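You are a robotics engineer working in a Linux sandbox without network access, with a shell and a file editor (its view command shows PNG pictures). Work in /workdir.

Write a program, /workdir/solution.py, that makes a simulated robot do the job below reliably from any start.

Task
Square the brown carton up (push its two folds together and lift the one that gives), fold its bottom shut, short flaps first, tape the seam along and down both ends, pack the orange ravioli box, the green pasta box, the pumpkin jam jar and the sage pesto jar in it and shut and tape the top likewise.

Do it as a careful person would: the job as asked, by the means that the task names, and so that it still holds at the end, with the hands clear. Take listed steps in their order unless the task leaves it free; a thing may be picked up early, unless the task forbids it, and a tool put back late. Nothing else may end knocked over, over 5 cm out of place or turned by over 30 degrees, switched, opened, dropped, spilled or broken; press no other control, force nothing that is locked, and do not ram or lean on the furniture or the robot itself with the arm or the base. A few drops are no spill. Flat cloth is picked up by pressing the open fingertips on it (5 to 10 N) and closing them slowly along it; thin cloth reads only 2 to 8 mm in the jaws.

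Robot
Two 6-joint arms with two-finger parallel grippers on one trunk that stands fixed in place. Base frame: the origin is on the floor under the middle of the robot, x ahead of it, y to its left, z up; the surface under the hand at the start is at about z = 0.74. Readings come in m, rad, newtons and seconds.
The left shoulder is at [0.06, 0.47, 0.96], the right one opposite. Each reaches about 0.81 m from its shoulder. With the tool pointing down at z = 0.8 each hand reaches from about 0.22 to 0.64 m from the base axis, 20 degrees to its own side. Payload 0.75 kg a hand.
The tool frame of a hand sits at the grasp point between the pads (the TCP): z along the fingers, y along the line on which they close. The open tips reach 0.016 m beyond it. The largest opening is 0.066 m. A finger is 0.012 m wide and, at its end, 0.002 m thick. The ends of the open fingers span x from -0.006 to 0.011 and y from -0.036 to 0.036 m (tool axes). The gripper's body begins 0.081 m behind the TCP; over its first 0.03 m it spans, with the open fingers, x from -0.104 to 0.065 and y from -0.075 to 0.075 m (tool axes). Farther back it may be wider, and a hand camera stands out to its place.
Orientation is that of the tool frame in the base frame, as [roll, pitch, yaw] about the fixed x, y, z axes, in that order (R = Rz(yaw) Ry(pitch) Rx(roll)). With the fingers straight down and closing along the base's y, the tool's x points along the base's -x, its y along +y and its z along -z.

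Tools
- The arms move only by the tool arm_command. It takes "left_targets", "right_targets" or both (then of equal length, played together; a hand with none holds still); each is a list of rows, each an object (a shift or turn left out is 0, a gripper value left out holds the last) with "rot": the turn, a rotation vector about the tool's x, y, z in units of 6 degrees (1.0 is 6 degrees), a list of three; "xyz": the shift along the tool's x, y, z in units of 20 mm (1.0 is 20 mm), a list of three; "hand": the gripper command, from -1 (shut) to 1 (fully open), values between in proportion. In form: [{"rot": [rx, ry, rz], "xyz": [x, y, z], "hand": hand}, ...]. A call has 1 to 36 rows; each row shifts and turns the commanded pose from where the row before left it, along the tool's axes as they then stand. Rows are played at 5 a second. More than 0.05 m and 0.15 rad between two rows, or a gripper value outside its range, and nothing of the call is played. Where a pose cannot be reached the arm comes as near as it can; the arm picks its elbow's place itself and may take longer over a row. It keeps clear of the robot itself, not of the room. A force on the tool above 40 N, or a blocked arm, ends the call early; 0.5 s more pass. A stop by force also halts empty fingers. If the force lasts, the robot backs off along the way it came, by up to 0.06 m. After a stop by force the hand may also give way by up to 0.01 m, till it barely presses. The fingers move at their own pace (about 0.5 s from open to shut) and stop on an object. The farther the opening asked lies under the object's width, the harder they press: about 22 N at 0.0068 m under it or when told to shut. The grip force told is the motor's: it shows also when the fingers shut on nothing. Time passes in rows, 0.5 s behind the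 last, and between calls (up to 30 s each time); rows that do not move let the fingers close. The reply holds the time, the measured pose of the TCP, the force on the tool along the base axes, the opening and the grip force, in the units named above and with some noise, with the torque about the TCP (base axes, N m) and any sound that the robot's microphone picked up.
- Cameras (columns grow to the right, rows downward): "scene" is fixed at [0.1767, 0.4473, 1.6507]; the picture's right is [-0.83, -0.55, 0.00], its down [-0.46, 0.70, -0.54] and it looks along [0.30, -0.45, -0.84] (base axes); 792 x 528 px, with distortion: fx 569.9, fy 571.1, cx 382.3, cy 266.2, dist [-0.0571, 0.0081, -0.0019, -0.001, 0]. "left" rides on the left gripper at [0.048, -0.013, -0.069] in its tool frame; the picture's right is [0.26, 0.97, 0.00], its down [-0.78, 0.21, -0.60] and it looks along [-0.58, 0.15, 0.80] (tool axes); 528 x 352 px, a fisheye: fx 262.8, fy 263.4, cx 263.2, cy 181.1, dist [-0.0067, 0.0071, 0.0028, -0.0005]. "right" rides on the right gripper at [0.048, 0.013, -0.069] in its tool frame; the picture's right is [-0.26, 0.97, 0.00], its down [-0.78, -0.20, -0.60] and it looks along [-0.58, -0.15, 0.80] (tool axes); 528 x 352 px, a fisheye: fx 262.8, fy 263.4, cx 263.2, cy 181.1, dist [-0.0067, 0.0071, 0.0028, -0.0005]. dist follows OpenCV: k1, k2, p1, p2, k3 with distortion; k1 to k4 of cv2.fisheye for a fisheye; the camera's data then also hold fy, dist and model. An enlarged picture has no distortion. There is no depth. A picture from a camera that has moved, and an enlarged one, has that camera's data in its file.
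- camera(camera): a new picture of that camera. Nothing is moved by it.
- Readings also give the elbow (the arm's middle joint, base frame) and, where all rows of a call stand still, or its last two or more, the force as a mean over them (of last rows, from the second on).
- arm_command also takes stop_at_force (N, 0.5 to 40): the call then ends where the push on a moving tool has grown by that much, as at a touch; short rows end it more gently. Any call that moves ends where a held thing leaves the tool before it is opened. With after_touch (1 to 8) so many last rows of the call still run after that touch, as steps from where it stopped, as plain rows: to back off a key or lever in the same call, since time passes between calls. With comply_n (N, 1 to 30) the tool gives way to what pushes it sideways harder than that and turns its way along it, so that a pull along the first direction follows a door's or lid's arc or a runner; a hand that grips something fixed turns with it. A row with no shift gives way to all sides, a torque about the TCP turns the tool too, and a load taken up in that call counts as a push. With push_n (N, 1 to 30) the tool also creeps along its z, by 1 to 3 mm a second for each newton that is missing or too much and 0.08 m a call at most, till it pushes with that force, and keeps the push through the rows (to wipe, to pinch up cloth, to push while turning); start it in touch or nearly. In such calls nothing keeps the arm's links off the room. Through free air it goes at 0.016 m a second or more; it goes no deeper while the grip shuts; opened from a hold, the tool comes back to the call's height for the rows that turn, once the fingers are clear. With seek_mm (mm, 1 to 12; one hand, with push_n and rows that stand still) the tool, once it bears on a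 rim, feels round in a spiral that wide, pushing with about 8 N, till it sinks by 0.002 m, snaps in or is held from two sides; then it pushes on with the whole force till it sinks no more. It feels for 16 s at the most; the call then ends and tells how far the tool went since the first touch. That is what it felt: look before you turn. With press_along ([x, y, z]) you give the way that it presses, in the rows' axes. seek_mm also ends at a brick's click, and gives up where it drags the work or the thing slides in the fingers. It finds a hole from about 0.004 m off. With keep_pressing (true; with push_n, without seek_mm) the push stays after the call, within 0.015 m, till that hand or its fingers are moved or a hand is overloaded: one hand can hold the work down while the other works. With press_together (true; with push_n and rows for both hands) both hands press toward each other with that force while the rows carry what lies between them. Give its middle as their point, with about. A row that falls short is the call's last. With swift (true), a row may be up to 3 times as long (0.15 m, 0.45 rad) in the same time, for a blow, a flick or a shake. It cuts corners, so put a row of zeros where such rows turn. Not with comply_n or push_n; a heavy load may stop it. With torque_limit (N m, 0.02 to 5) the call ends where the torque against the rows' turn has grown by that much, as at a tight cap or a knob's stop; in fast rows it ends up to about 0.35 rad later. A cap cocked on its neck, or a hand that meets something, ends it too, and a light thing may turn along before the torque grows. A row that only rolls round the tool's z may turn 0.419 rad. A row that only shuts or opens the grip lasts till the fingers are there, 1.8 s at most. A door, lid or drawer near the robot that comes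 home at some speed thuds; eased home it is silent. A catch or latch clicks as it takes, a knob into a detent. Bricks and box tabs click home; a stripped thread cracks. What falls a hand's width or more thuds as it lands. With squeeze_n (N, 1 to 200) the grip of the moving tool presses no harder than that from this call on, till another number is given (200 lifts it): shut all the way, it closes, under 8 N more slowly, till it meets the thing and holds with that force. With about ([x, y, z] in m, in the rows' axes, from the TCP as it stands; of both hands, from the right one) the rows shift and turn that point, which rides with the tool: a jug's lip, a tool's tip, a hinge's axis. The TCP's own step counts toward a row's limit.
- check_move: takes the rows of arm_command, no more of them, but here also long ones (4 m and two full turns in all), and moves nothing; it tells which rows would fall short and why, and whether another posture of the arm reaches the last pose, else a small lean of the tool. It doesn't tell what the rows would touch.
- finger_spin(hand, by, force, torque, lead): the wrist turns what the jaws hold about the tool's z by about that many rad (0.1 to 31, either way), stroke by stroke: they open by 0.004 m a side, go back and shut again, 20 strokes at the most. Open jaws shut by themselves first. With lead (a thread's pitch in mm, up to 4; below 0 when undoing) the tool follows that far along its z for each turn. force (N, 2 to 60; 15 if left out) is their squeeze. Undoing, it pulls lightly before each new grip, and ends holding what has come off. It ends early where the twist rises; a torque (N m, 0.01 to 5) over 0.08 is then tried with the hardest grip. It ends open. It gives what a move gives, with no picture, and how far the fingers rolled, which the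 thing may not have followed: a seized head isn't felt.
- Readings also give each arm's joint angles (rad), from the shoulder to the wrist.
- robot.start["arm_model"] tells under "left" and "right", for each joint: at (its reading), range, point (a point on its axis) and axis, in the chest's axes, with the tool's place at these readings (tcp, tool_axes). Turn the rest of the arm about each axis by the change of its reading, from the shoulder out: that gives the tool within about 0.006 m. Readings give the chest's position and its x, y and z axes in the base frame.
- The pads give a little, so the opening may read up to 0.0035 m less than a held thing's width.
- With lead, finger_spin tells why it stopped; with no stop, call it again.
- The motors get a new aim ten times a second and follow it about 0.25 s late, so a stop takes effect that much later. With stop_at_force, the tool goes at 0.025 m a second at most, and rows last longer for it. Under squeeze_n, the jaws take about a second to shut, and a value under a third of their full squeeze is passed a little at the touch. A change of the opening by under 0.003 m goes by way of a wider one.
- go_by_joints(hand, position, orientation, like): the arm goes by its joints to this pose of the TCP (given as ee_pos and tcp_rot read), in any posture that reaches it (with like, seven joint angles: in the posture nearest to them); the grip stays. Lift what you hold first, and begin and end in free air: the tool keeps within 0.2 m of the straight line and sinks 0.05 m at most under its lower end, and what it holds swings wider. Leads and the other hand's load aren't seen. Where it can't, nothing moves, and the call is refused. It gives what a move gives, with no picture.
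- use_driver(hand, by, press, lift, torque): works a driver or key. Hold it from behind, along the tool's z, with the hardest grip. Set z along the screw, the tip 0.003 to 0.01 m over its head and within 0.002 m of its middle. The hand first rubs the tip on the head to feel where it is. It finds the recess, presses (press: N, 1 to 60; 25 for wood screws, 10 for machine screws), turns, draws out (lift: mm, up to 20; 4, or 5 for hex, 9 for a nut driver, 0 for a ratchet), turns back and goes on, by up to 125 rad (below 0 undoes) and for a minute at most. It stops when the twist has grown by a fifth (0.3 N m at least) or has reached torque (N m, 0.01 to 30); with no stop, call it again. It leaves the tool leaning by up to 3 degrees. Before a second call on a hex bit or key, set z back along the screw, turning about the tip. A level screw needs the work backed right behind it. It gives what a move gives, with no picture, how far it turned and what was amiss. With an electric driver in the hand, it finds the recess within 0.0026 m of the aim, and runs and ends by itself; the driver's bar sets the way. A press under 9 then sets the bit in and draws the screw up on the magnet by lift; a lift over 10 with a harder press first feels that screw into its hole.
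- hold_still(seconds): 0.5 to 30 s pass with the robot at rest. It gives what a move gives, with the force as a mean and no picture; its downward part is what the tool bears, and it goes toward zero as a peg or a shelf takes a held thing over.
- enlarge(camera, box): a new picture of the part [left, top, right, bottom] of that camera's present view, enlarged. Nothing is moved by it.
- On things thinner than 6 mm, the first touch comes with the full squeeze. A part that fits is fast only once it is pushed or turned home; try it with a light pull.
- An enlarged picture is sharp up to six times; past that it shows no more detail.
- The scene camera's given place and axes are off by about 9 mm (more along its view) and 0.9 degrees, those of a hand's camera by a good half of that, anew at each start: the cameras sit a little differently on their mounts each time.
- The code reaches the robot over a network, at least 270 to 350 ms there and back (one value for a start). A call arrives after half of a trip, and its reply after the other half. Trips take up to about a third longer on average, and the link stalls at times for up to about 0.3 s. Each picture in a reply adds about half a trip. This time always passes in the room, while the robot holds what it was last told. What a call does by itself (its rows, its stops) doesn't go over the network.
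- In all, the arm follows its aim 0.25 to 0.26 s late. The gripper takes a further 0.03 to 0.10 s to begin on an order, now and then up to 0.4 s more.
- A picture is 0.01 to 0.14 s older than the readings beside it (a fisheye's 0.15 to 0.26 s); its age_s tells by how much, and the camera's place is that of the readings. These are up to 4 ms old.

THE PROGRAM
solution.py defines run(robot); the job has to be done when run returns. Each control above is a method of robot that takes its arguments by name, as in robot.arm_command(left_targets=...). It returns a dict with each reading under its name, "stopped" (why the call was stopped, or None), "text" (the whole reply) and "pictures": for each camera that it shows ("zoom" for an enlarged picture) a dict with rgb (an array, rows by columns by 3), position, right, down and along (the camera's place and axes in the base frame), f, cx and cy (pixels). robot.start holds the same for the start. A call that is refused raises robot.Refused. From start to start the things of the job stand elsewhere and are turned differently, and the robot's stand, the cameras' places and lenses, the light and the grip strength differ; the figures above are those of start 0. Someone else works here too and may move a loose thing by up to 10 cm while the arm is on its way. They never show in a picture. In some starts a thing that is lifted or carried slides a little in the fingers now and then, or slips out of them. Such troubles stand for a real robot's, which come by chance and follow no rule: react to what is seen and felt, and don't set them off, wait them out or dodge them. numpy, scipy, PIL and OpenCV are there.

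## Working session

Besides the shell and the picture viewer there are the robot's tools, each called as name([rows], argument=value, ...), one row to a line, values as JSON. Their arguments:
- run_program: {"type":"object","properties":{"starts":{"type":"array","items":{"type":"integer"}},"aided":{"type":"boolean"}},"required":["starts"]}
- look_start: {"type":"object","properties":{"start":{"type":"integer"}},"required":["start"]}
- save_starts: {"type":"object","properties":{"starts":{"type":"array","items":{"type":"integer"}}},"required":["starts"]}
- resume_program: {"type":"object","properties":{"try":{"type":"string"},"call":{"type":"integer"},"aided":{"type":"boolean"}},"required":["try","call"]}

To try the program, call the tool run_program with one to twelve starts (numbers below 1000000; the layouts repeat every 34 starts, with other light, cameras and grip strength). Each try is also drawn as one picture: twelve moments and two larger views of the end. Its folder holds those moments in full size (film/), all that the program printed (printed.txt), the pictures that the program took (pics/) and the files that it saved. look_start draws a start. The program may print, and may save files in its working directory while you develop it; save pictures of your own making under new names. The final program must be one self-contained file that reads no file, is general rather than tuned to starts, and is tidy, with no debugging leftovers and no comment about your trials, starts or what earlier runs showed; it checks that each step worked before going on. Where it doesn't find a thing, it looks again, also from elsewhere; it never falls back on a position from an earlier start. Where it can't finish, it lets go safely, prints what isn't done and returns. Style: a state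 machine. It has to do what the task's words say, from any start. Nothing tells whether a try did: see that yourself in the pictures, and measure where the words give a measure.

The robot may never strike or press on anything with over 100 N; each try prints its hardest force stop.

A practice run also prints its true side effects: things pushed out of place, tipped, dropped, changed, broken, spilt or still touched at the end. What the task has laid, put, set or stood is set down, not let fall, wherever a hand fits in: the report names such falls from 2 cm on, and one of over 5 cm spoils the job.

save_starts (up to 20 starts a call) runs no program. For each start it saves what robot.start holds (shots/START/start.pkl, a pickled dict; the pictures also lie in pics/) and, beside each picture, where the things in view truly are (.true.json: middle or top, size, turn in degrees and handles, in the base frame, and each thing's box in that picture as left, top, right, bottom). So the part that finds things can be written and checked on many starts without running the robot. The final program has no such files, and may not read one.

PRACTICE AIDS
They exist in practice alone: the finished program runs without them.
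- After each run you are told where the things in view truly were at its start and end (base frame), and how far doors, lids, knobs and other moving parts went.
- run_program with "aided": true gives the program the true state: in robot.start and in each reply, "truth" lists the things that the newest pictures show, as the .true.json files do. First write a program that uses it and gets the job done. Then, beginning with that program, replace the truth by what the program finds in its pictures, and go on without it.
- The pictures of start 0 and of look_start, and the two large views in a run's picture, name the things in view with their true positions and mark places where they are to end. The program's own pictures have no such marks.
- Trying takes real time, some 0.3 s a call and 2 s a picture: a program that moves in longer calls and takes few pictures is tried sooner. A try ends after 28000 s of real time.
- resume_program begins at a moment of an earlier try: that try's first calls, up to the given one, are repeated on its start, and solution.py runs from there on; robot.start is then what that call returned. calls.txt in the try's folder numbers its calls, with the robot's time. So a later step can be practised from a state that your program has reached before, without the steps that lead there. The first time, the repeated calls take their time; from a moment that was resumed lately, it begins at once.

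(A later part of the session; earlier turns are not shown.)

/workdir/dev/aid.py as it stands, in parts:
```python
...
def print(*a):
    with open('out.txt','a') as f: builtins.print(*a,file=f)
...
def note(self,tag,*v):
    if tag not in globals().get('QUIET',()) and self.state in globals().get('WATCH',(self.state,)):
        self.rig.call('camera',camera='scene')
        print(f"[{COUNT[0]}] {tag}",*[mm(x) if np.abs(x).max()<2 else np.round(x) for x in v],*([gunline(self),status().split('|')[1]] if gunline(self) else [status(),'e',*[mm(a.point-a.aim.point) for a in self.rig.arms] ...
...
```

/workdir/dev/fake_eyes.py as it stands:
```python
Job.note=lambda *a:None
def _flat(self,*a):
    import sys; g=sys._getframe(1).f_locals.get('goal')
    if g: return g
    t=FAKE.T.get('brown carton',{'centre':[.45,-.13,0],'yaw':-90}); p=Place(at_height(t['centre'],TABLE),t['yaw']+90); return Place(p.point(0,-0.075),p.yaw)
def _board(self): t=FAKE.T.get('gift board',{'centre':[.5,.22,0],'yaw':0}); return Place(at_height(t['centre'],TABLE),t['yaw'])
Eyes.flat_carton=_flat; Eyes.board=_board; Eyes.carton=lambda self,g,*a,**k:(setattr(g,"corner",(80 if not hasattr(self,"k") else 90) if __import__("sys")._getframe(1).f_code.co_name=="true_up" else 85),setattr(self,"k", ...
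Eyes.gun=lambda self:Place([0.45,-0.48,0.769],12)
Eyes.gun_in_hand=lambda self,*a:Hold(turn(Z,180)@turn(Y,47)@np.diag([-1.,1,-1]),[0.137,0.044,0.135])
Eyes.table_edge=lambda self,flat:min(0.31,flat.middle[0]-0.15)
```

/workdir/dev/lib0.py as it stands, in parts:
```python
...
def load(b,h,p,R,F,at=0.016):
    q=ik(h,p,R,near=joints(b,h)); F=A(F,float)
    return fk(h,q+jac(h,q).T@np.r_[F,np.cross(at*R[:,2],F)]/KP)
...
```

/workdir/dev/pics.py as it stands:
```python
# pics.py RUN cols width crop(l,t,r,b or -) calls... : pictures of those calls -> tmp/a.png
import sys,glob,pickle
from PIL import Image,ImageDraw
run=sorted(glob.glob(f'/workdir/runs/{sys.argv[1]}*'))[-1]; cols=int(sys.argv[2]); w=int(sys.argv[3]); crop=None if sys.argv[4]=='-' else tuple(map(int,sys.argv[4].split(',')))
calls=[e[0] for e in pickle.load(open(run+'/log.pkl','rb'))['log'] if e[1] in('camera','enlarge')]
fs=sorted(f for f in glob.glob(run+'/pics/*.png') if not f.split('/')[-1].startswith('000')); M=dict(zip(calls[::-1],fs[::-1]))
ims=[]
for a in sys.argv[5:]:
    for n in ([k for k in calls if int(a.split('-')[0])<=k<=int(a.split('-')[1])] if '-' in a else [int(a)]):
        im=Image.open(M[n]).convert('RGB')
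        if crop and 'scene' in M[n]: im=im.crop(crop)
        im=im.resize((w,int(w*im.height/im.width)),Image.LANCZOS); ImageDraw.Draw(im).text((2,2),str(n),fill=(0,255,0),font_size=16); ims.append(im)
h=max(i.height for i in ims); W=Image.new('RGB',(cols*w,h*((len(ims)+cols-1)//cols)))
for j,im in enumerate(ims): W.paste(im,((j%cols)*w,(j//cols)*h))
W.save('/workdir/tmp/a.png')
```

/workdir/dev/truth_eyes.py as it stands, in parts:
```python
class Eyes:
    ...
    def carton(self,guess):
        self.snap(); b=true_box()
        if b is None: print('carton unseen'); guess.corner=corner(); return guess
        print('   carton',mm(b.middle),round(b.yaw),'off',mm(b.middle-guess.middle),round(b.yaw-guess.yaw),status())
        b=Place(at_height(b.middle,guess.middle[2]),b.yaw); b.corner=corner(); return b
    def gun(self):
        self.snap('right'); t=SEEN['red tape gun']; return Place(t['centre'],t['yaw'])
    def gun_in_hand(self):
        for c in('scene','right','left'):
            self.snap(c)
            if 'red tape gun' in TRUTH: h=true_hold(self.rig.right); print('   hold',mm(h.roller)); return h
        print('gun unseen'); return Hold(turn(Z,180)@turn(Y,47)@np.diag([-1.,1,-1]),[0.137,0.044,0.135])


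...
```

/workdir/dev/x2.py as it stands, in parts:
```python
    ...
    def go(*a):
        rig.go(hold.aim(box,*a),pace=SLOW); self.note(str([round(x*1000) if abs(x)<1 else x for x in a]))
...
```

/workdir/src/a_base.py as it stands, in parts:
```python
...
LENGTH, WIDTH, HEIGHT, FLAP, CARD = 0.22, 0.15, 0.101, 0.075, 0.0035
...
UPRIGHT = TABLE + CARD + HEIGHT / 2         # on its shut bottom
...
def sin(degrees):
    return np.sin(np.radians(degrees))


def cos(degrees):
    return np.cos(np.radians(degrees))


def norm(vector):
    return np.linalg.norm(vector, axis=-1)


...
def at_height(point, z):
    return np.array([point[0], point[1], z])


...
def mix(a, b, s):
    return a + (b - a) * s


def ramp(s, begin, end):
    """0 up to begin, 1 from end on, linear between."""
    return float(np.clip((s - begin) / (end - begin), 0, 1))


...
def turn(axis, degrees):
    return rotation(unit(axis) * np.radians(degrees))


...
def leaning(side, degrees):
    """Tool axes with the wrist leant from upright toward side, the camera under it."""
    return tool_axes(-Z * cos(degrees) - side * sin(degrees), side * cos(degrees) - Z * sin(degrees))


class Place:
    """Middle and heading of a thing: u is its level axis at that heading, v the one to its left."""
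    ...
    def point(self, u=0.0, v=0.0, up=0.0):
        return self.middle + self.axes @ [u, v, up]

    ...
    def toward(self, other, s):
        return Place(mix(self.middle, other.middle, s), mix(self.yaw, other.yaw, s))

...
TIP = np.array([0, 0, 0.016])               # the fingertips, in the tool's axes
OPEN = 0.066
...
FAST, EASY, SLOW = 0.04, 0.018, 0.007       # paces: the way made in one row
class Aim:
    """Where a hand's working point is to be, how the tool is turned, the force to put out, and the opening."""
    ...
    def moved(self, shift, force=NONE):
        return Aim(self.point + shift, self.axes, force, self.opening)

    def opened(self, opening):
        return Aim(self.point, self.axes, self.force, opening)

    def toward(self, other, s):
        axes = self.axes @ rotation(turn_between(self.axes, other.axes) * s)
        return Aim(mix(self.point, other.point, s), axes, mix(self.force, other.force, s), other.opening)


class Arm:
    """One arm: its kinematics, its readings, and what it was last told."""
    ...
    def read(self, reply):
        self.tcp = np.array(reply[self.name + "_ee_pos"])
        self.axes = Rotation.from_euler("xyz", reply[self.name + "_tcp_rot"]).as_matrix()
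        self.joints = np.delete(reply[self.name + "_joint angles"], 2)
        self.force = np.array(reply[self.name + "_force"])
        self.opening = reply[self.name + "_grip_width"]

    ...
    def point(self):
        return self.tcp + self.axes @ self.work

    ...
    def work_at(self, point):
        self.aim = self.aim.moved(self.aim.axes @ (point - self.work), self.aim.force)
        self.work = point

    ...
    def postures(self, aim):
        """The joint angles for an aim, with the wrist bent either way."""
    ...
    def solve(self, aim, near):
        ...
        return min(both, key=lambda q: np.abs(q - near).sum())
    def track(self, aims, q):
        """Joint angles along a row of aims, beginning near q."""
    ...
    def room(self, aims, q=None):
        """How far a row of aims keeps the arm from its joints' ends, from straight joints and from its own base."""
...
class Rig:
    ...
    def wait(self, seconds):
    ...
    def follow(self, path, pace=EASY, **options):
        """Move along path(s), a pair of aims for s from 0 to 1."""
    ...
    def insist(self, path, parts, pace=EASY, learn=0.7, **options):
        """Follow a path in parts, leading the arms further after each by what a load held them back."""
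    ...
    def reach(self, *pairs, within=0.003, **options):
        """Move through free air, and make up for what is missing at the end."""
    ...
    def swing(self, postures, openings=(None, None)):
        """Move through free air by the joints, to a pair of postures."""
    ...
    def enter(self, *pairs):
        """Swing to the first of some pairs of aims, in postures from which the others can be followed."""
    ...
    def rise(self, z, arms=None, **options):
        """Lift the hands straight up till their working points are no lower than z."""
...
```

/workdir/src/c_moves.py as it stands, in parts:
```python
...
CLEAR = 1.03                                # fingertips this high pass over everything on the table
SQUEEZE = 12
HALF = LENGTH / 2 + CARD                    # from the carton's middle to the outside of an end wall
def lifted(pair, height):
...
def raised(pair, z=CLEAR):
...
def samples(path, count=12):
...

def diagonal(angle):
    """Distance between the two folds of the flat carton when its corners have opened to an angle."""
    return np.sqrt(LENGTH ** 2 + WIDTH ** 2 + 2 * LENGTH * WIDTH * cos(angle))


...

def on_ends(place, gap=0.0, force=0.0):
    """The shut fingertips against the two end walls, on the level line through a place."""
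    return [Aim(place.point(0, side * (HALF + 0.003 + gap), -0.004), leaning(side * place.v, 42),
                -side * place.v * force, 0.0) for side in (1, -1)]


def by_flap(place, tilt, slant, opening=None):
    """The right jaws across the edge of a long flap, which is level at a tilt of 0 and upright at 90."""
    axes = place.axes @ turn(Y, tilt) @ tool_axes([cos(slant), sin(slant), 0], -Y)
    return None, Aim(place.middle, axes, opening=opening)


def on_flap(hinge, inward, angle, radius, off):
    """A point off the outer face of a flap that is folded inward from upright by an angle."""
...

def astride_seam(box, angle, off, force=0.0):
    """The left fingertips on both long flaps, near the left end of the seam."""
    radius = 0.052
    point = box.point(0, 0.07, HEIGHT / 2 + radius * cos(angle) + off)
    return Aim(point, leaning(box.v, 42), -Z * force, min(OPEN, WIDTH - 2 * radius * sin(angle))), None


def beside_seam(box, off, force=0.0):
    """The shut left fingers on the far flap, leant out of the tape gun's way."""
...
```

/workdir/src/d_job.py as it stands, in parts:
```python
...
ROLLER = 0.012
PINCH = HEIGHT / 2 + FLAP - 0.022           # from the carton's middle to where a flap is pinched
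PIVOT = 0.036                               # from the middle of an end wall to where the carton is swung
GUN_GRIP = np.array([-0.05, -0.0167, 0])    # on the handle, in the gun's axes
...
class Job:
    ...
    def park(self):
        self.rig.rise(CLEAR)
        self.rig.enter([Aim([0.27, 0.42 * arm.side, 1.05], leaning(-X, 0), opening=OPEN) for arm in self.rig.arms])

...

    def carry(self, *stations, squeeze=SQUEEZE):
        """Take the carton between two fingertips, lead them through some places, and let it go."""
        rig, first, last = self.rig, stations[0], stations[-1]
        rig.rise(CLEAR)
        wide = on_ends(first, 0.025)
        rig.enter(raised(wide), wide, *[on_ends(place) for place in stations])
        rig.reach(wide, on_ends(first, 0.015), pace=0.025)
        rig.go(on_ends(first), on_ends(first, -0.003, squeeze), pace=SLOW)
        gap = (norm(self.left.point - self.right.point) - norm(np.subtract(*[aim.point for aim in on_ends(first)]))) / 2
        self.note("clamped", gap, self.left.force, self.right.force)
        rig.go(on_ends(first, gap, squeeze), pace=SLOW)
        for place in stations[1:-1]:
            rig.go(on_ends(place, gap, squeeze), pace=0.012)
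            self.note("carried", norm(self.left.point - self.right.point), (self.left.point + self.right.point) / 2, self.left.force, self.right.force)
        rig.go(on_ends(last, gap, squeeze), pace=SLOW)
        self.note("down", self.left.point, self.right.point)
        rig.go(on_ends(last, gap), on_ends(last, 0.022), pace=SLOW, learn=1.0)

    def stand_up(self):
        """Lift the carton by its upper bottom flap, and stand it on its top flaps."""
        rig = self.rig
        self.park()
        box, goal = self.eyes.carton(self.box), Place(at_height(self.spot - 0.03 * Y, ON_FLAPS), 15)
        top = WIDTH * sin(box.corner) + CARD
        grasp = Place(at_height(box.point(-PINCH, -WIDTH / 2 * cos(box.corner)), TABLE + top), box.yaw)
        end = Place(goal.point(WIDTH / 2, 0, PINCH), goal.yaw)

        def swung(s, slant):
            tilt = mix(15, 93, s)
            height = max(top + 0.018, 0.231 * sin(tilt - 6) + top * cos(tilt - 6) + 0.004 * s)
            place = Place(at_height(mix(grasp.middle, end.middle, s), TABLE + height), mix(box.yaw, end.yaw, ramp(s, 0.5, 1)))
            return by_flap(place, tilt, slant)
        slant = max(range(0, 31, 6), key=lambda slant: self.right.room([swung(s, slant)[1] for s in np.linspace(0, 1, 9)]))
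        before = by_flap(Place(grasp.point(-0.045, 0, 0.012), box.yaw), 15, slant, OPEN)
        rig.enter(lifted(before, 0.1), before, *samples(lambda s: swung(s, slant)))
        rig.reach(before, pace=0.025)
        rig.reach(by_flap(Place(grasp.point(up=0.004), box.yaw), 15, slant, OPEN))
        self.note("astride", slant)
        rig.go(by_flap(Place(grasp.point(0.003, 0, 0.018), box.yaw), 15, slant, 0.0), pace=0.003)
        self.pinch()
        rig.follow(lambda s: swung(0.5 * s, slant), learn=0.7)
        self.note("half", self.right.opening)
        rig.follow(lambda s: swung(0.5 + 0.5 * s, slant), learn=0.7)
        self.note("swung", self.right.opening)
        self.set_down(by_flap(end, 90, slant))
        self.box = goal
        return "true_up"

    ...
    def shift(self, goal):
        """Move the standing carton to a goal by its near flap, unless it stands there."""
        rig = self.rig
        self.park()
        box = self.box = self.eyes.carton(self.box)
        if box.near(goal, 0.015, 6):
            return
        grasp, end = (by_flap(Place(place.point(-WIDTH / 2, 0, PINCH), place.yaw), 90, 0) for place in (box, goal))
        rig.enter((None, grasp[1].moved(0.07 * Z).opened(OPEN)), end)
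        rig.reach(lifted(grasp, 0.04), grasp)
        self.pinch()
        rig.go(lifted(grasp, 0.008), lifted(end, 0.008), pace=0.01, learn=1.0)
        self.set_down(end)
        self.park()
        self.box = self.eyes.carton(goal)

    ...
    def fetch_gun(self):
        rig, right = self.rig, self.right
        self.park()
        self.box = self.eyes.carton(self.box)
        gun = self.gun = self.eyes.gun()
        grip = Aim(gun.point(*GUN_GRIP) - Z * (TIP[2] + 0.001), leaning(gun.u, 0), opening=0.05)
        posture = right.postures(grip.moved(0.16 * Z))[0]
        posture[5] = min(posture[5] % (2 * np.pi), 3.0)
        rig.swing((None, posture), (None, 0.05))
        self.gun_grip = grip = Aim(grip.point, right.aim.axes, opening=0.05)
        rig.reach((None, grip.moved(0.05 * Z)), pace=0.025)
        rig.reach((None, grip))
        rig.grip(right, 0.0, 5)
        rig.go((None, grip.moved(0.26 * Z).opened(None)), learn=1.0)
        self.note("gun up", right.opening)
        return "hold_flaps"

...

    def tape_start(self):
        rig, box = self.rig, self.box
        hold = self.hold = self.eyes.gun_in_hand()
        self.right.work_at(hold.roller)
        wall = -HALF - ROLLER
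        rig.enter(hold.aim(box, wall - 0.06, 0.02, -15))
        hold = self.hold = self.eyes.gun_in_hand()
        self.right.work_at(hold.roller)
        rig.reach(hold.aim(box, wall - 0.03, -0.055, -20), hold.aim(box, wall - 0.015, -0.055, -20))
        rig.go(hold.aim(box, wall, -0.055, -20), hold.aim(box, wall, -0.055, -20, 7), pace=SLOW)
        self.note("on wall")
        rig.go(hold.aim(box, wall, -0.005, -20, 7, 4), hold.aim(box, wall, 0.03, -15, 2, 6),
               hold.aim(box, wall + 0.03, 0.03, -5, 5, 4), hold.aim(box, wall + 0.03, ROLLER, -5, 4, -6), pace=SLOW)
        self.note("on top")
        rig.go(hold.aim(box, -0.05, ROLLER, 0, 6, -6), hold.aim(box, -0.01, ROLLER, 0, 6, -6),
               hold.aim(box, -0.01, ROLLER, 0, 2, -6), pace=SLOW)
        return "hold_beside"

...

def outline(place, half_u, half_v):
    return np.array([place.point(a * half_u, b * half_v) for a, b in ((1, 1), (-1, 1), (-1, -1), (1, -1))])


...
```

View /workdir/tmp/a.png

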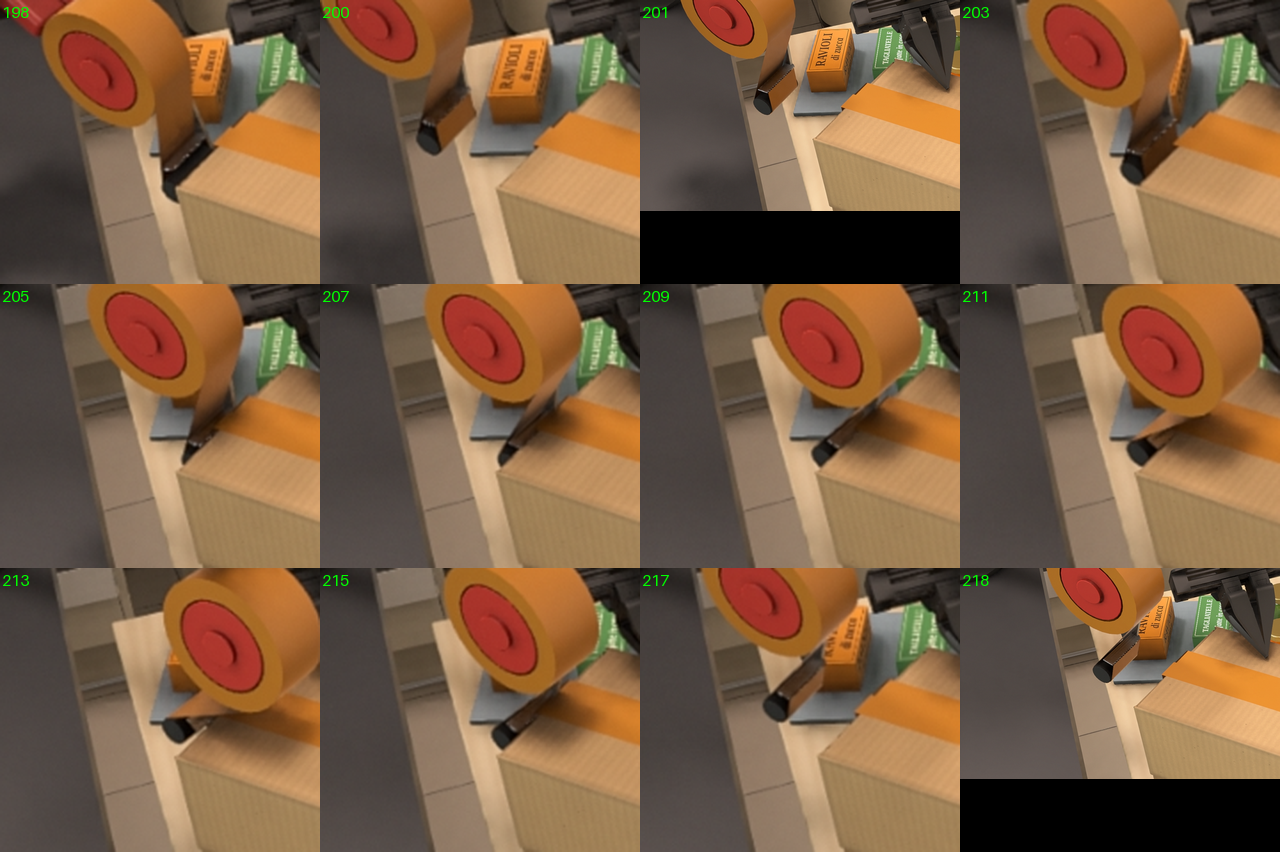

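```bash
cd /workdir && cat > dev/reachflip.py <<'E'
import sys,itertools
G={}; exec(open('/workdir/src/a_base.py').read()+open('/workdir/src/c_moves.py').read(),G); globals().update(G)
np.set_printoptions(precision=2,suppress=True,linewidth=200)
def aim(c,psi,phi,side,hand,tau):
    p=Place(c,psi); R=turn(p.v,phi)
    return Aim(p.point(0,side*HALF),R@leaning(side*p.v,90-tau)@turn(Z,90*hand))
for c in((.38,-.13),(.33,-.17)):
  for mid in(45,25,10):
    for d in(1,-1):
      out=[]
      for side,name in((1,'left'),(-1,'right')):
        arm=Arm(name); best=[]
        for hand,t0,tm in itertools.product((1,-1),(25,40),(-25,0,25)):
            A=[]
            for s in np.linspace(0,1,25):
                psi=mix(45,mid,min(ramp(s,0,.2),1-ramp(s,.8,1))); phi=180*ramp(s,.15,.85); z=mix(mix(.85,.81,s),.915,min(ramp(s,0,.15),1-ramp(s,.85,1)))
                A.append(aim([*c,z],psi,d*phi,side,hand,t0*cos(phi)+tm*sin(phi)))
            for k,q in enumerate(arm.postures(A[0])):
                P=arm.track(A,q); best.append((round(arm.room(A,q),2),hand,t0,tm,k,round(float(np.abs(np.diff(P,axis=0)).max()),2)))
        best.sort(reverse=True); out.append(best[:2])
      print(c,mid,d,*out)
E
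python3 dev/reachflip.py | sed 's/np.float64//g'
```

```text
(0.38, -0.13) 45 1 [((0.34), 1, 25, -25, 1, 0.43), ((0.34), -1, 25, -25, 0, 0.43)] [((0.08), 1, 25, -25, 0, 0.24), ((0.03), 1, 40, -25, 0, 0.27)]
(0.38, -0.13) 45 -1 [((0.34), 1, 25, 25, 0, 0.43), ((0.34), -1, 25, 25, 1, 0.43)] [((0.08), -1, 25, 25, 0, 0.24), ((0.03), -1, 40, 25, 0, 0.27)]
(0.38, -0.13) 25 1 [((0.16), 1, 25, 0, 1, 0.55), ((0.11), 1, 25, 25, 1, 0.9)] [((0.31), 1, 40, -25, 0, 0.35), ((0.25), 1, 40, 0, 0, 0.29)]
(0.38, -0.13) 25 -1 [((0.16), -1, 25, 0, 1, 0.55), ((0.11), -1, 25, -25, 1, 0.9)] [((0.31), -1, 40, 25, 0, 0.35), ((0.25), -1, 40, 0, 0, 0.29)]
(0.38, -0.13) 10 1 [((0.21), 1, 25, 25, 1, 0.68), ((0.21), 1, 25, 0, 1, 0.59)] [((0.31), 1, 40, 0, 0, 0.34), ((0.31), 1, 40, -25, 0, 0.44)]
(0.38, -0.13) 10 -1 [((0.21), -1, 25, 0, 1, 0.6), ((0.21), -1, 25, -25, 1, 0.69)] [((0.31), -1, 40, 25, 0, 0.44), ((0.31), -1, 40, 0, 0, 0.34)]
(0.33, -0.17) 45 1 [((0.38), 1, 25, -25, 1, 0.44), ((0.38), -1, 25, -25, 0, 0.44)] [((0.13), 1, 25, -25, 0, 0.23), ((0.1), 1, 40, -25, 0, 0.27)]
(0.33, -0.17) 45 -1 [((0.38), 1, 25, 25, 0, 0.44), ((0.38), -1, 25, 25, 1, 0.44)] [((0.13), -1, 25, 25, 0, 0.23), ((0.1), -1, 40, 25, 0, 0.27)]
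(0.33, -0.17) 25 1 [((0.15), 1, 25, 0, 1, 0.66), ((0.1), 1, 25, -25, 1, 0.5)] [((0.38), 1, 40, -25, 0, 0.34), ((0.33), 1, 25, -25, 0, 0.28)]
(0.33, -0.17) 25 -1 [((0.15), -1, 25, 0, 1, 0.66), ((0.1), -1, 25, 25, 1, 0.5)] [((0.38), -1, 40, 25, 0, 0.34), ((0.33), -1, 25, 25, 0, 0.28)]
(0.33, -0.17) 10 1 [((0.16), 1, 25, 0, 1, 0.71), ((0.15), 1, 25, 25, 1, 0.8)] [((0.4), 1, 40, 0, 0, 0.33), ((0.33), 1, 25, 0, 0, 0.26)]
(0.33, -0.17) 10 -1 [((0.16), -1, 25, 0, 1, 0.71), ((0.15), -1, 25, -25, 1, 0.8)] [((0.4), -1, 40, 0, 0, 0.33), ((0.33), -1, 25, 0, 0, 0.26)]
```

```bash
cd /workdir && python3 - <<'E'
p='src/c_moves.py'; s=open(p).read()
a=s.index('def on_ends'); b=s.index('def by_flap')
s=s[:a]+'''def on_ends(place, roll, gap=0.0, force=0.0):
    """The shut fingertips edge on against the end walls, rolled about the level line through a place."""
    slope = 35 * cos(roll) - 25 * sin(roll)
    return [Aim(place.point(0, side * (HALF + 0.001 + gap)),
                turn(place.v, roll) @ leaning(side * place.v, 90 - slope) @ turn(Z, -90 * side),
                -side * place.v * force, 0.0) for side in (1, -1)]


'''+s[b:]
s=s.replace('''def astride_seam''','''def in_long_flaps(box, angle, off):
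    """Fingertips on the inner faces of both long flaps, which are bent outward by an angle."""
    far, near = (on_flap(box.point(side * WIDTH / 2, 0.02, HEIGHT / 2), side * box.u, angle, 0.052, off)
                 for side in (1, -1))
    return Aim(far, leaning(box.v, 45), opening=0.0), Aim(near, leaning(-box.u, 0), opening=OPEN)


def astride_seam''')
open(p,'w').write(s)
p='src/d_job.py'; s=open(p).read()
a=s.index('    def carry('); b=s.index('    def stand_up')
s=s[:a]+s[b:]
s=s.replace("lifted(grasp, 0.008), lifted(end, 0.008)","lifted(grasp, 0.018), lifted(end, 0.018)")
a=s.index('    def tape_start'); b=s.index('def outline')
s=s[:a]+'''    def roll(self, *stations):
        """Lead the roller through stations of (along, up, rake, push, lift), stopping at each for the tape to stick."""
        for station in stations:
            aim = self.hold.aim(self.box, *station)[1]
            self.rig.go((None, aim.moved(self.box.u * self.steer, aim.force)), pace=SLOW)
            self.steer = np.clip(self.steer + 0.6 * (aim.point - self.right.point) @ self.box.u, -0.02, 0.02)
            self.note(str([round(x * 1000) if abs(x) < 1 else round(x) for x in station]))

    def tape_start(self):
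        rig, box = self.rig, self.box
        hold = self.hold = self.eyes.gun_in_hand()
        self.right.work_at(hold.roller)
        rig.enter(hold.aim(box, -WALL - 0.06, 0.02, -15))
        hold = self.hold = self.eyes.gun_in_hand()
        self.right.work_at(hold.roller)
        rig.reach(hold.aim(box, -WALL - 0.03, -0.055, -20), hold.aim(box, -WALL - 0.012, -0.055, -20))
        self.steer = 0.0
        self.roll((-WALL, -0.055, -20, 7), (-WALL, -0.035, -20, 7, 3), (-WALL, -0.015, -15, 7, 3),
                  (-WALL, 0.025, 0, 2, 4), (-0.106, 0.025, 18, 2, 2),
                  *[(along, ROLLER, 20, 2, -8) for along in (-0.106, -0.082, -0.058, -0.034)])
        return "hold_beside"

    def hold_beside(self):
        rig, box = self.rig, self.box
        rig.go((self.left.aim.moved(0.05 * Z), None), pace=0.012, learn=1.0)
        rig.reach(beside_seam(box, 0.05), beside_seam(box, 0.015))
        rig.go(beside_seam(box, 0.004), beside_seam(box, 0.004, 14), pace=SLOW)
        return "tape_end"

    def tape_end(self):
        self.roll(*[(mix(-0.034, 0.108, s), ROLLER, mix(20, 58, s), 2, -8) for s in np.linspace(0, 1, 7)[1:]],
                  (WALL + 0.006, ROLLER, 66, 2), (WALL + 0.006, -0.008, 72, 0, -2),
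                  *[(WALL, up, 72, -7) for up in (-0.008, -0.026, -0.044)])
        return "cut"

    def cut(self):
        self.roll((WALL + 0.03, -0.035, 60), (WALL + 0.06, 0.02, 45, 2), (WALL + 0.04, 0.06, 30))
        return "return_gun"

    def return_gun(self):
        """The gun hangs nose down in the jaws, and swings level as the nose comes to bear on the table."""
        rig, right, grip = self.rig, self.right, self.gun_grip
        rig.go((self.left.aim.moved(0.05 * Z), None), pace=0.012, learn=1.0)
        rig.rise(CLEAR, [self.left])
        rig.enter((resting(self.left), None))
        rig.rise(CLEAR - 0.03, [right])
        right.work_at(TIP)
        rig.swing((None, right.solve(grip.moved(0.33 * Z), self.gun_posture)))
        self.note("over")
        rig.reach((None, grip.moved(0.17 * Z + 0.05 * self.gun.u).opened(None)))
        rig.go((None, grip.moved(0.1 * Z + 0.025 * self.gun.u).opened(None)), pace=0.01)
        self.note("nose")
        rig.go((None, grip.moved(0.04 * Z + 0.004 * self.gun.u).opened(None)), (None, grip.opened(None)), pace=0.01)
        self.note("laid")
        rig.grip(right, 0.05)
        rig.go((None, grip.moved(0.08 * Z)), learn=1.0)
        return "turn_over" if self.box.middle[2] > 0.83 else None

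    def turn_over(self):
        """Take the carton between two fingertips, and roll both hands half a turn."""
        rig = self.rig
        self.park()
        box, goal = self.eyes.carton(self.box), Place(at_height(self.spot - 0.05 * Y, UPRIGHT), 45)
        first, last = Place(box.point(up=-PIVOT), box.yaw), Place(goal.point(up=PIVOT - 0.002), goal.yaw)

        def rolled(s, gap, force=SQUEEZE):
            place, high = first.toward(last, ramp(s, 0.15, 0.85)), min(ramp(s, 0, 0.15), 1 - ramp(s, 0.85, 1))
            return on_ends(Place(at_height(place.middle, mix(place.middle[2], 0.915, high)), place.yaw - 11 * sin(180 * s)),
                           180 * ramp(s, 0.1, 0.85), gap, force)
        wide = rolled(0, 0.03, 0)
        rig.enter(raised(wide), wide, *samples(lambda s: rolled(s, 0), 24))
        rig.reach(wide, rolled(0, 0.018, 0), pace=0.025)
        rig.go(rolled(0, 0, 0), rolled(0, -0.003), pace=SLOW)
        gap = (self.left.point - self.right.point) @ box.v / 2 - HALF - 0.001
        self.note("clamped", gap, self.left.force, self.right.force)
        for part in range(4):
            rig.follow(lambda s: rolled((part + s) / 4, gap), 0.012, learn=0.6)
            self.note("rolled", norm(self.left.point - self.right.point), self.left.force, self.right.force)
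        rig.go(rolled(1, gap, 0), rolled(1, gap + 0.025, 0), pace=SLOW, learn=1.0)
        self.box = goal
        return "spread_flaps"

    def spread_flaps(self):
        """The hand is wider than the carton, so the long flaps are bent out of its way."""
        rig = self.rig
        self.park()
        box = self.box = self.eyes.carton(self.box)
        inside = in_long_flaps(box, 0, 0.022)
        rig.enter(raised(inside), inside, *samples(lambda s: in_long_flaps(box, 95 * s, 0)))
        rig.reach(lifted(inside, 0.04), inside, pace=0.025)
        rig.insist(lambda s: in_long_flaps(box, 92 * ramp(s, 0.1, 1), mix(0.022, 0.002, ramp(s, 0, 0.2))), 4, 0.009)
        self.note("spread")
        rig.wait(4)
        rig.follow(lambda s: in_long_flaps(box, mix(92, 45, s), 0.002 + 0.02 * s * s), 0.012, learn=1.0)
        self.park()
        self.box = self.eyes.carton(self.box)
        return "fetch_item"


'''+s[b:]
s=s.replace("PIVOT = 0.036                               # from the middle of an end wall to where the carton is swung","PIVOT = 0.015                               # from the middle of an end wall toward the top, where it balances\nWALL = HALF + ROLLER                        # from the carton's middle to the roller on an end wall")
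s=s.replace('''        self.rig.enter([Aim([0.27, 0.42 * arm.side, 1.05], leaning(-X, 0), opening=OPEN) for arm in self.rig.arms])''','''        self.rig.enter([resting(arm) for arm in self.rig.arms])''')
s=s.replace('''        rig.swing((None, posture), (None, 0.05))
''','''        rig.swing((None, posture), (None, 0.05))
        self.gun_posture = posture
''')
open(p,'w').write(s)
p='src/c_moves.py'; s=open(p).read()
s=s.replace('''def diagonal(''','''def resting(arm):
    return Aim([0.27, 0.42 * arm.side, 1.05], leaning(-X, 0), opening=OPEN)


def diagonal(''').replace("SQUEEZE = 12","SQUEEZE = 13")
open(p,'w').write(s)
E
./mk -t -r 043_start30 fetch_gun -s fetch_item 2>&1 | tail -1;  ./mk -t -r 042_start30 fetch_gun -s fetch_item && timeout 100 python3 dev/fake.py -r
```

```text
IndexError: list index out of range
resume runs/042_start30 call 125
FAKE 30 fetch_gun left limit [ 0.45  0.19  1.   -0.12  2.23  0.38]
FAKE 30 fetch_gun right limit [0.92 0.16 1.04 0.2  2.2  1.49]
FAKE 30 fetch_gun left reach 0.597 [ 277.  440. 1294.]
FAKE 30 hold_flaps left reach 0.642 [ 162.  431. 1407.]
FAKE 30 hold_flaps left limit [0.34 0.27 0.46 0.06 2.93 0.73]
FAKE 30 hold_flaps left jump [ 0.25  0.22  0.54 -0.67  2.95 -0.12] [0.34 0.27 0.46 0.06 2.93 0.73]
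FAKE 30 tape_start right limit [ 0.26 -0.35  1.67  0.17  2.36  3.97]
FAKE 30 tape_start right reach 0.593 [ 456. -208. 1073.]
FAKE 30 tape_end right reach 0.631 [ 430. -117. 1035.]
FAKE 30 cut right reach 0.832 [355. 146. 935.]
FAKE 30 return_gun left limit [0.28 0.16 0.94 0.51 2.23 0.48]
FAKE 30 return_gun left reach 0.595 [ 298.  365. 1277.]
FAKE 30 return_gun right reach 0.843 [ 452.  109. 1096.]
FAKE 30 return_gun right limit [0.61 0.58 0.44 0.11 2.86 3.2 ]
FAKE 30 return_gun right jump [ 0.74  0.81  0.37 -0.12  2.23  0.55] [0.61 0.58 0.44 0.11 2.86 3.2 ]
FAKE 30 turn_over right limit [ 0.47 -0.69  2.22  0.25  2.15  4.33]
FAKE 30 turn_over left reach 0.651 [ 146.  413. 1423.]
FAKE 30 left flip 65 [ 1.33  0.16  1.73  2.22 -0.57 -0.4 ]
FAKE 30 turn_over left limit [ 1.25  0.96  1.14  1.9  -0.4   3.04]
FAKE 30 spread_flaps left limit [ 1.24  0.89  1.22  1.91 -0.4   3.04]
FAKE 30 spread_flaps right limit [0.36 0.02 2.43 1.22 1.31 3.09]
FAKE 30 left flip 76 [ 0.23 -0.48  2.01 -0.    1.61  0.23]
FAKE -r done 212 s 88 calls == spread_flaps done [216] 212s  | ? tNone
```

```bash
cd /workdir && ./mk -t -r 041_start30 fetch_gun -s fetch_item && timeout 100 python3 dev/fake.py -r
```

```text
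resume runs/041_start30 call 125
FAKE 30 left flip 58 [ 1.33  0.16  1.73  2.22 -0.57 -0.4 ]
FAKE 30 turn_over left limit [ 1.25  0.6   1.54  1.84 -0.36  3.04]
FAKE 30 spread_flaps left limit [ 1.33  0.68  1.62  1.52 -0.43  3.04]
FAKE 30 left flip 68 [ 0.23 -0.48  2.01 -0.    1.61  0.23]
FAKE -r done 200 s 79 calls == spread_flaps done [207] 200s  | ? tNone
```

```bash
cd /workdir && cat > dev/reachflip.py <<'E'
import sys,itertools
G={}; exec(open('/workdir/src/a_base.py').read()+open('/workdir/src/c_moves.py').read(),G); globals().update(G)
np.set_printoptions(precision=2,suppress=True,linewidth=200)
def aim(c,psi,phi,side,hand,tau):
    p=Place(c,psi); R=turn(p.v,phi)
    return Aim(p.point(0,side*HALF),R@leaning(side*p.v,90-tau)@turn(Z,90*hand))
for dy in(0,6,11):
    for d in(1,-1):
      out=[]
      for side,name in((1,'left'),(-1,'right')):
        arm=Arm(name); best=[]
        for hand,t0,tm in itertools.product((1,-1),(25,40),(-45,-25,25,45)):
          R=[];J=[]
          for c,p0 in(((.39,-.13),40),((.32,-.16),48),((.40,-.16),48)):
            A=[]
            for s in np.linspace(0,1,21):
                psi=mix(p0,45,s)-dy*sin(180*s); phi=180*ramp(s,.1,.85); z=mix(mix(.85,.81,s),.915,min(ramp(s,0,.15),1-ramp(s,.85,1)))
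                A.append(aim([c[0],c[1]-.05*s,z],psi,d*phi,side,hand,t0*cos(phi)+tm*sin(phi)))
            q=arm.postures(A[0])[0]; P=arm.track(A,q); R.append(arm.room(A,q)); J.append(np.abs(np.diff(P,axis=0)).max())
          best.append((round(float(min(R)),2),hand,t0,tm,round(float(max(J)),2)))
        best.sort(reverse=True); out.append(best[:3])
      print(dy,d,*out)
E
python3 dev/reachflip.py
```

```text
0 1 [(0.28, -1, 25, -25, 0.52), (0.06, -1, 25, -45, 0.73), (-0.04, 1, 25, 45, 1.24)] [(0.01, 1, 40, -45, 0.36), (0.0, 1, 25, -45, 0.32), (-0.01, 1, 40, -25, 0.29)]
0 -1 [(0.28, 1, 25, 25, 0.72), (0.06, 1, 25, 45, 0.98), (-0.54, 1, 40, 45, 1.14)] [(-0.03, -1, 40, 25, 0.31), (-0.04, -1, 40, 45, 0.38), (-0.04, -1, 25, 45, 0.33)]
6 1 [(0.17, -1, 25, -45, 0.8), (0.14, -1, 25, -25, 0.55), (-0.03, 1, 25, 45, 0.73)] [(0.03, 1, 25, -45, 0.34), (0.02, 1, 40, -45, 0.39), (0.02, 1, 25, -25, 0.29)]
6 -1 [(0.22, 1, 25, 25, 0.73), (0.18, 1, 25, 45, 1.03), (-0.61, 1, 40, 45, 1.39)] [(0.04, -1, 25, 45, 0.36), (0.03, -1, 40, 45, 0.42), (0.03, -1, 25, 25, 0.28)]
11 1 [(0.1, -1, 25, -45, 0.88), (-0.0, -1, 25, -25, 0.58), (-0.04, 1, 25, 45, 0.67)] [(0.09, 1, 40, -45, 0.43), (0.09, 1, 25, -25, 0.28), (0.09, 1, 25, -45, 0.37)]
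11 -1 [(0.15, 1, 25, 45, 1.06), (0.1, 1, 25, 25, 0.74), (-0.69, 1, 40, 45, 1.71)] [(0.1, -1, 40, 45, 0.45), (0.1, -1, 25, 45, 0.38), (0.1, -1, 25, 25, 0.29)]
```

```bash
cd /workdir && python3 - <<'E'
p='src/c_moves.py'; s=open(p).read()
s=s.replace('''    slope = 35 * cos(roll) - 25 * sin(roll)
    return [Aim(place.point(0, side * (HALF + 0.001 + gap)),
                turn(place.v, roll) @ leaning(side * place.v, 90 - slope) @ turn(Z, -90 * side),
                -side * place.v * force, 0.0) for side in (1, -1)]''','''    slope = 26 * cos(roll) - 26 * sin(roll)
    return [Aim(place.point(0, side * (HALF + 0.001 + gap)),
                turn(Z, skew) @ turn(place.v, roll) @ leaning(side * place.v, 90 - slope) @ turn(Z, -90 * side),
                -side * place.v * force, 0.0) for side, skew in ((1, 0), (-1, -12))]''')
open(p,'w').write(s)
p='src/d_job.py'; s=open(p).read()
s=s.replace("place.yaw - 11 * sin(180 * s)","place.yaw")
open(p,'w').write(s)
E
./mk -t -r 041_start30 fetch_gun -s fetch_item && timeout 100 python3 dev/fake.py -r
```

```text
resume runs/041_start30 call 125
FAKE 30 turn_over left limit [ 1.28  0.17  1.84 -1.31  0.52 -3.06]
FAKE -r done 198 s 80 calls == spread_flaps done [206] 198s  | ? tNone
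```

resume_program(try="runs/041_start30", call=125, aided=true)

```text
start 30: the program ran to its end; ended at 567 s after 123 calls; force stops 2, the hardest at 40 N; side effects: none; picture: runs/045_start30/film.png
truly, at the start (base frame, m): brown carton middle [0.455, -0.104, 0.742], turned -124.0 degrees; orange ravioli box middle [0.312, 0.244, 0.768], turned 70.0 degrees; brown carton inside top [0.418, -0.079, 0.818], turned -124.0 degrees; green pasta box middle [0.402, 0.211, 0.768], turned 70.0 degrees; pumpkin jam jar middle [0.484, 0.131, 0.772], turned 70.0 degrees; sage pesto jar middle [0.517, 0.221, 0.772], turned 70.0 degrees; gift board middle [0.411, 0.208, 0.744], turned 70.0 degrees; brown carton back bottom flap middle [0.298, -0.18, 0.751], turned to 0.0 degrees (shut 90.0, open 0.0); brown carton front bottom flap middle [0.381, -0.055, 0.742], turned to 0.0 degrees (shut 90.0, open 0.0); brown carton left bottom flap middle [0.404, -0.028, 0.748], turned to 0.0 degrees (shut 90.0, open 0.0); brown carton right bottom flap middle [0.282, -0.211, 0.744], turned to -0.0 degrees (shut 90.0, open 0.0); brown carton back wall middle [0.372, -0.229, 0.751], turned to 178.0 degrees (shut 90.0, open 0.0); brown carton left wall middle [0.474, -0.075, 0.748], turned to 2.0 degrees (shut 90.0, open 0.0); brown carton right wall middle [0.352, -0.258, 0.744], turned to 2.0 degrees (shut 90.0, open 0.0); brown carton back top flap middle [0.446, -0.278, 0.751], turned to 0.0 degrees (shut 90.0, open 0.0); brown carton front top flap middle [0.529, -0.153, 0.742], turned to 0.0 degrees (shut 90.0, open 0.0)
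truly, at the end (base frame, m): brown carton middle [0.443, -0.112, 0.895], turned -54.0 degrees; orange ravioli box middle [0.312, 0.244, 0.768], turned 70.0 degrees; green pasta box middle [0.402, 0.211, 0.768], turned 70.0 degrees; pumpkin jam jar middle [0.484, 0.131, 0.772], turned 70.0 degrees; sage pesto jar middle [0.517, 0.221, 0.772], turned 70.0 degrees; brown carton front top flap middle [0.371, -0.165, 0.894], turned to 1.5 degrees (shut 90.0, open 0.0); brown carton right top flap middle [0.442, -0.254, 0.819], turned to -0.0 degrees (shut 90.0, open 0.0); red tape gun middle [0.425, -0.523, 0.769], turned -4.0 degrees; gift board middle [0.411, 0.208, 0.744], turned 70.0 degrees; brown carton right wall middle [0.51, -0.203, 0.819], turned to 88.8 degrees (shut 90.0, open 0.0); brown carton back top flap middle [0.373, -0.167, 0.742], turned to 0.9 degrees (shut 90.0, open 0.0); brown carton left top flap middle [0.31, -0.074, 0.818], turned to 1.2 degrees (shut 90.0, open 0.0)
truly, parts that move: brown carton back bottom flap turns from 90 (shut) to 0 (open) degrees: 0 at the start, 0 to 90.3 on the way, 90 at the end; brown carton front bottom flap turns from 90 (shut) to 0 (open) degrees: 0 at the start, 0 to 90.3 on the way, 90.1 at the end; brown carton left bottom flap turns from 90 (shut) to 0 (open) degrees: 0 at the start, 0 to 90 on the way, 89.8 at the end; brown carton right bottom flap turns from 90 (shut) to 0 (open) degrees: -0 at the start, -0 to 90 on the way, 89.8 at the end; brown carton back wall turns from 90 (shut) to 0 (open) degrees: 178 at the start, 90.9 to 178 on the way, 91.2 at the end; brown carton left wall turns from 90 (shut) to 0 (open) degrees: 2 at the start, 2 to 89.1 on the way, 88.8 at the end; brown carton right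 wall turns from 90 (shut) to 0 (open) degrees: 2 at the start, 2 to 89.1 on the way, 88.8 at the end; brown carton back top flap turns from 90 (shut) to 0 (open) degrees: 0 at the start, 0 to 1.4 on the way, 0.9 at the end
```

```bash
cd /workdir && ./o 045 . 90 130 | sed 's/ slip.*F/ F/'
```

```text
--- runs/045_start30
 carton [378 -136 866] 44 off [-6 -2 1] -1 bbf=53 fbf=53 ftf=2 lbf=88 lw=89 rbf=88 | [378 -136 866] 44 t90
[135] gun up 22 fbf=53 ftf=2 | ? t90 e [-3 -1 3] [-3 -9 -5]
== fetch_gun done [135] 369s fbf=53 ftf=2 | ? t90
== hold_flaps done [143] 384s fbf=53 ftf=2 | ? t90
 hold [130 30 146]
 hold [136 30 142]
[150] [-126, -55, -20, 7] roller [-10 -126 -62] rake -17 F[10 -13 -4] [380 -132 866] 44 t90
 ! 151 ['heard: rip'] 
[152] [-126, -35, -20, 7, 3] roller [-4 -126 -36] rake -16 F[-3 -3 -10] [380 -132 866] 44 t90
[154] [-126, -15, -15, 7, 3] roller [1 -126 -16] rake -12 F[1 -6 -9] [380 -132 866] 44 t90
 ! 155 ['heard: rip'] 
[156] [-126, 25, 0, 2, 4] roller [7 -118 34] rake -1 F[2 -2 -8] [380 -132 866] 44 t90
[158] [-106, 25, 18, 2, 2] roller [0 -99 32] rake 17 F[13 -1 2] [380 -132 866] 44 t90
[160] [-106, 12, 20, 2, -8] roller [-13 -98 12] rake 18 F[10 0 7] [380 -131 866] 44 t90
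 ! 161 ['heard: rip'] 
[162] [-82, 12, 20, 2, -8] roller [-10 -77 13] rake 18 F[-7 -2 -2] [380 -131 866] 44 t90
 ! 163 ['heard: rip'] 
[164] [-58, 12, 20, 2, -8] roller [-6 -57 13] rake 19 F[-9 -3 -4] [380 -131 866] 44 t90
 ! 165 ['heard: rip'] 
[166] [-34, 12, 20, 2, -8] roller [-7 -31 13] rake 18 F[-9 -4 -5] [380 -131 866] 44 t90
== tape_start done [166] 415s bbf=90 fbf=90 lbf=90 lw=89 rbf=90 | [380 -131 866] 44 t90
== hold_beside done [171] 425s bbf=90 fbf=90 lbf=90 lw=89 rbf=90 | [380 -131 866] 44 t90
 ! 172 ['heard: rip'] 
[173] [-10, 12, 26, 2, -8] roller [-2 -5 12] rake 24 F[-8 -6 -4] [379 -130 866] 44 t90
 ! 174 ['heard: rip'] 
[175] [13, 12, 33, 2, -8] roller [-1 20 12] rake 30 F[-8 -6 -4] [379 -130 866] 44 t90
 ! 176 ['heard: rip'] 
[177] [37, 12, 39, 2, -8] roller [-4 45 13] rake 36 F[-8 -8 -3] [379 -130 866] 44 t90
 ! 178 ['heard: rip'] 
[179] [61, 12, 45, 2, -8] roller [-2 67 12] rake 43 F[-8 -9 -2] [379 -130 866] 44 t90
 ! 180 ['heard: rip'] 
[181] [84, 12, 52, 2, -8] roller [-3 93 12] rake 49 F[-8 -11 -2] [379 -130 866] 44 t90
 ! 182 ['heard: rip'] 
[183] [108, 12, 58, 2, -8] roller [-9 122 5] rake 54 F[-9 -11 -6] [379 -130 866] 44 t90
[185] [132, 12, 66, 2] roller [-12 135 15] rake 63 F[-10 -17 -7] [379 -130 866] 44 t90
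[187] [132, -8, 72, 0, -2] roller [-12 133 -6] rake 70 F[-10 -17 -4] [379 -130 866] 44 t90
[189] [126, -8, 72, -7] roller [-19 129 -26] rake 65 F[12 22 -6] [379 -130 866] 44 t90
[191] [126, -26, 72, -7] roller [-16 129 -34] rake 64 F[1 7 1] [379 -130 866] 44 t90
[193] [126, -44, 72, -7] roller [-15 129 -54] rake 64 F[0 7 1] [379 -130 866] 44 t90
== tape_end done [193] 448s bbf=90 fbf=90 lbf=90 lw=89 rbf=90 | [379 -130 866] 44 t90
[195] [156, -35, 60] roller [-9 167 -53] rake 52 F[2 2 -8] [379 -130 866] 44 t90
[197] [186, 20, 45, 2] roller [-15 212 8] rake 35 F[2 5 -6] [379 -130 866] 44 t90
[199] [166, 60, 30] roller [-17 184 55] rake 23 F[13 14 4] [379 -130 866] 44 t90
== cut done [199] 456s bbf=90 fbf=90 lbf=90 lw=89 rbf=90 | [379 -130 866] 44 t90
 ! 203 ['heard: snap'] 
[205] over fbf=90 rbf=90 | ? t90 e [-4 -5 2] [0 -4 -6]
[209] nose bbf=90 fbf=90 rbf=90 | ? t90 e [-4 -5 1] [4 2 3]
[211] laid fbf=90 rbf=90 | ? t90 e [-4 -5 1] [6 4 3]
== return_gun done [213] 488s fbf=90 rbf=90 | ? t90
 carton [379 -130 866] 44 off [1 6 1] -1 bbf=90 fbf=90 lbf=90 lw=89 rbf=90 | [379 -130 866] 44 t90
[223] clamped 1 [-13 22 4] [23 -10 -7] bbf=90 fbf=90 lbf=90 lw=89 rbf=90 | [378 -132 867] 43 t90 e [-3 3 2] [-1 -5 0]
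[225] rolled 228 [-8 14 5] [5 -5 2] bbf=90 fbf=90 lbf=90 lw=89 rbf=90 | [384 -131 934] 43 t127 e [-1 2 4] [-4 1 4]
 ! 226 ["left hand out of reach, approached as far as the arm can: row 14 (row 14: the arm would meet the robot's body; short by 0
[227] rolled 228 [-9 19 5] [17 -7 -7] bbf=90 fbf=90 lbf=90 lw=89 | [388 -138 921] 43 t164 e [0 0 0] [0 0 0]
 ! 228 ["left hand out of reach, approached as far as the arm can: row 1 (row 1: the arm would meet the robot's body; short by 0.0
[229] rolled 228 [-12 23 4] [22 -12 -5] bbf=90 fbf=90 lbf=90 lw=89 rbf=90 | [384 -138 924] 44 t170 e [0 0 0] [0 0 0]
 ! 230 [] stopped in row 8 (left hand): the arm was blocked (hand on the robot's body); the commande
[231] rolled 230 [2 -5 -1] [1 1 2] bbf=90 fbf=90 lbf=90 lw=89 | [408 -139 861] 23 t146 e [0 0 0] [0 0 0]
 ! 232 [] stopped in row 20 (right hand): the force on the tool passed its limit at 40 N (the readin
== turn_over done [232] 532s bbf=90 fbf=90 lbf=90 lw=89 | [408 -139 861] 23 t146
carton unseen
 ! 242 [] stopped in row 3 (left hand): the force on the tool passed its limit at 40 N (the readings
[243] spread bbf=90 fbf=90 lbf=90 lw=89 rbf=90 | [456 -112 818] 35 t180 e [0 0 0] [0 0 0]
carton unseen
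== spread_flaps done [248] 567s | ? t180
```

```bash
cd /workdir && ls runs/045_start30/film | head -20; python3 dev/pics.py 045 3 430 160,100,520,420 211 223 225 227 231 243; python3 - <<'E'
import pickle
for n,c,k,r,A in pickle.load(open('/workdir/runs/045_start30/log.pkl','rb'))['log']:
    if n in(226,): print([l[:400] for l in r['text'].splitlines() if 'reach' in l], r['left_ee_pos'],r['left_tcp_rot'],r['left_joint angles'])
E
```

```text
00_346s.png
01_392s.png
02_401s.png
03_411s.png
04_429s.png
05_436s.png
06_444s.png
07_451s.png
08_480s.png
09_518s.png
10_527s.png
11_567s.png
["left hand out of reach, approached as far as the arm can: row 14 (row 14: the arm would meet the robot's body; short by 0.002 m and 0.052 rad)"] [0.2824, -0.058, 0.9104] [-1.295, -1.262, -2.373] [1.45, 0.764, 0.0, 1.74, -2.175, 1.271, -0.812]
```

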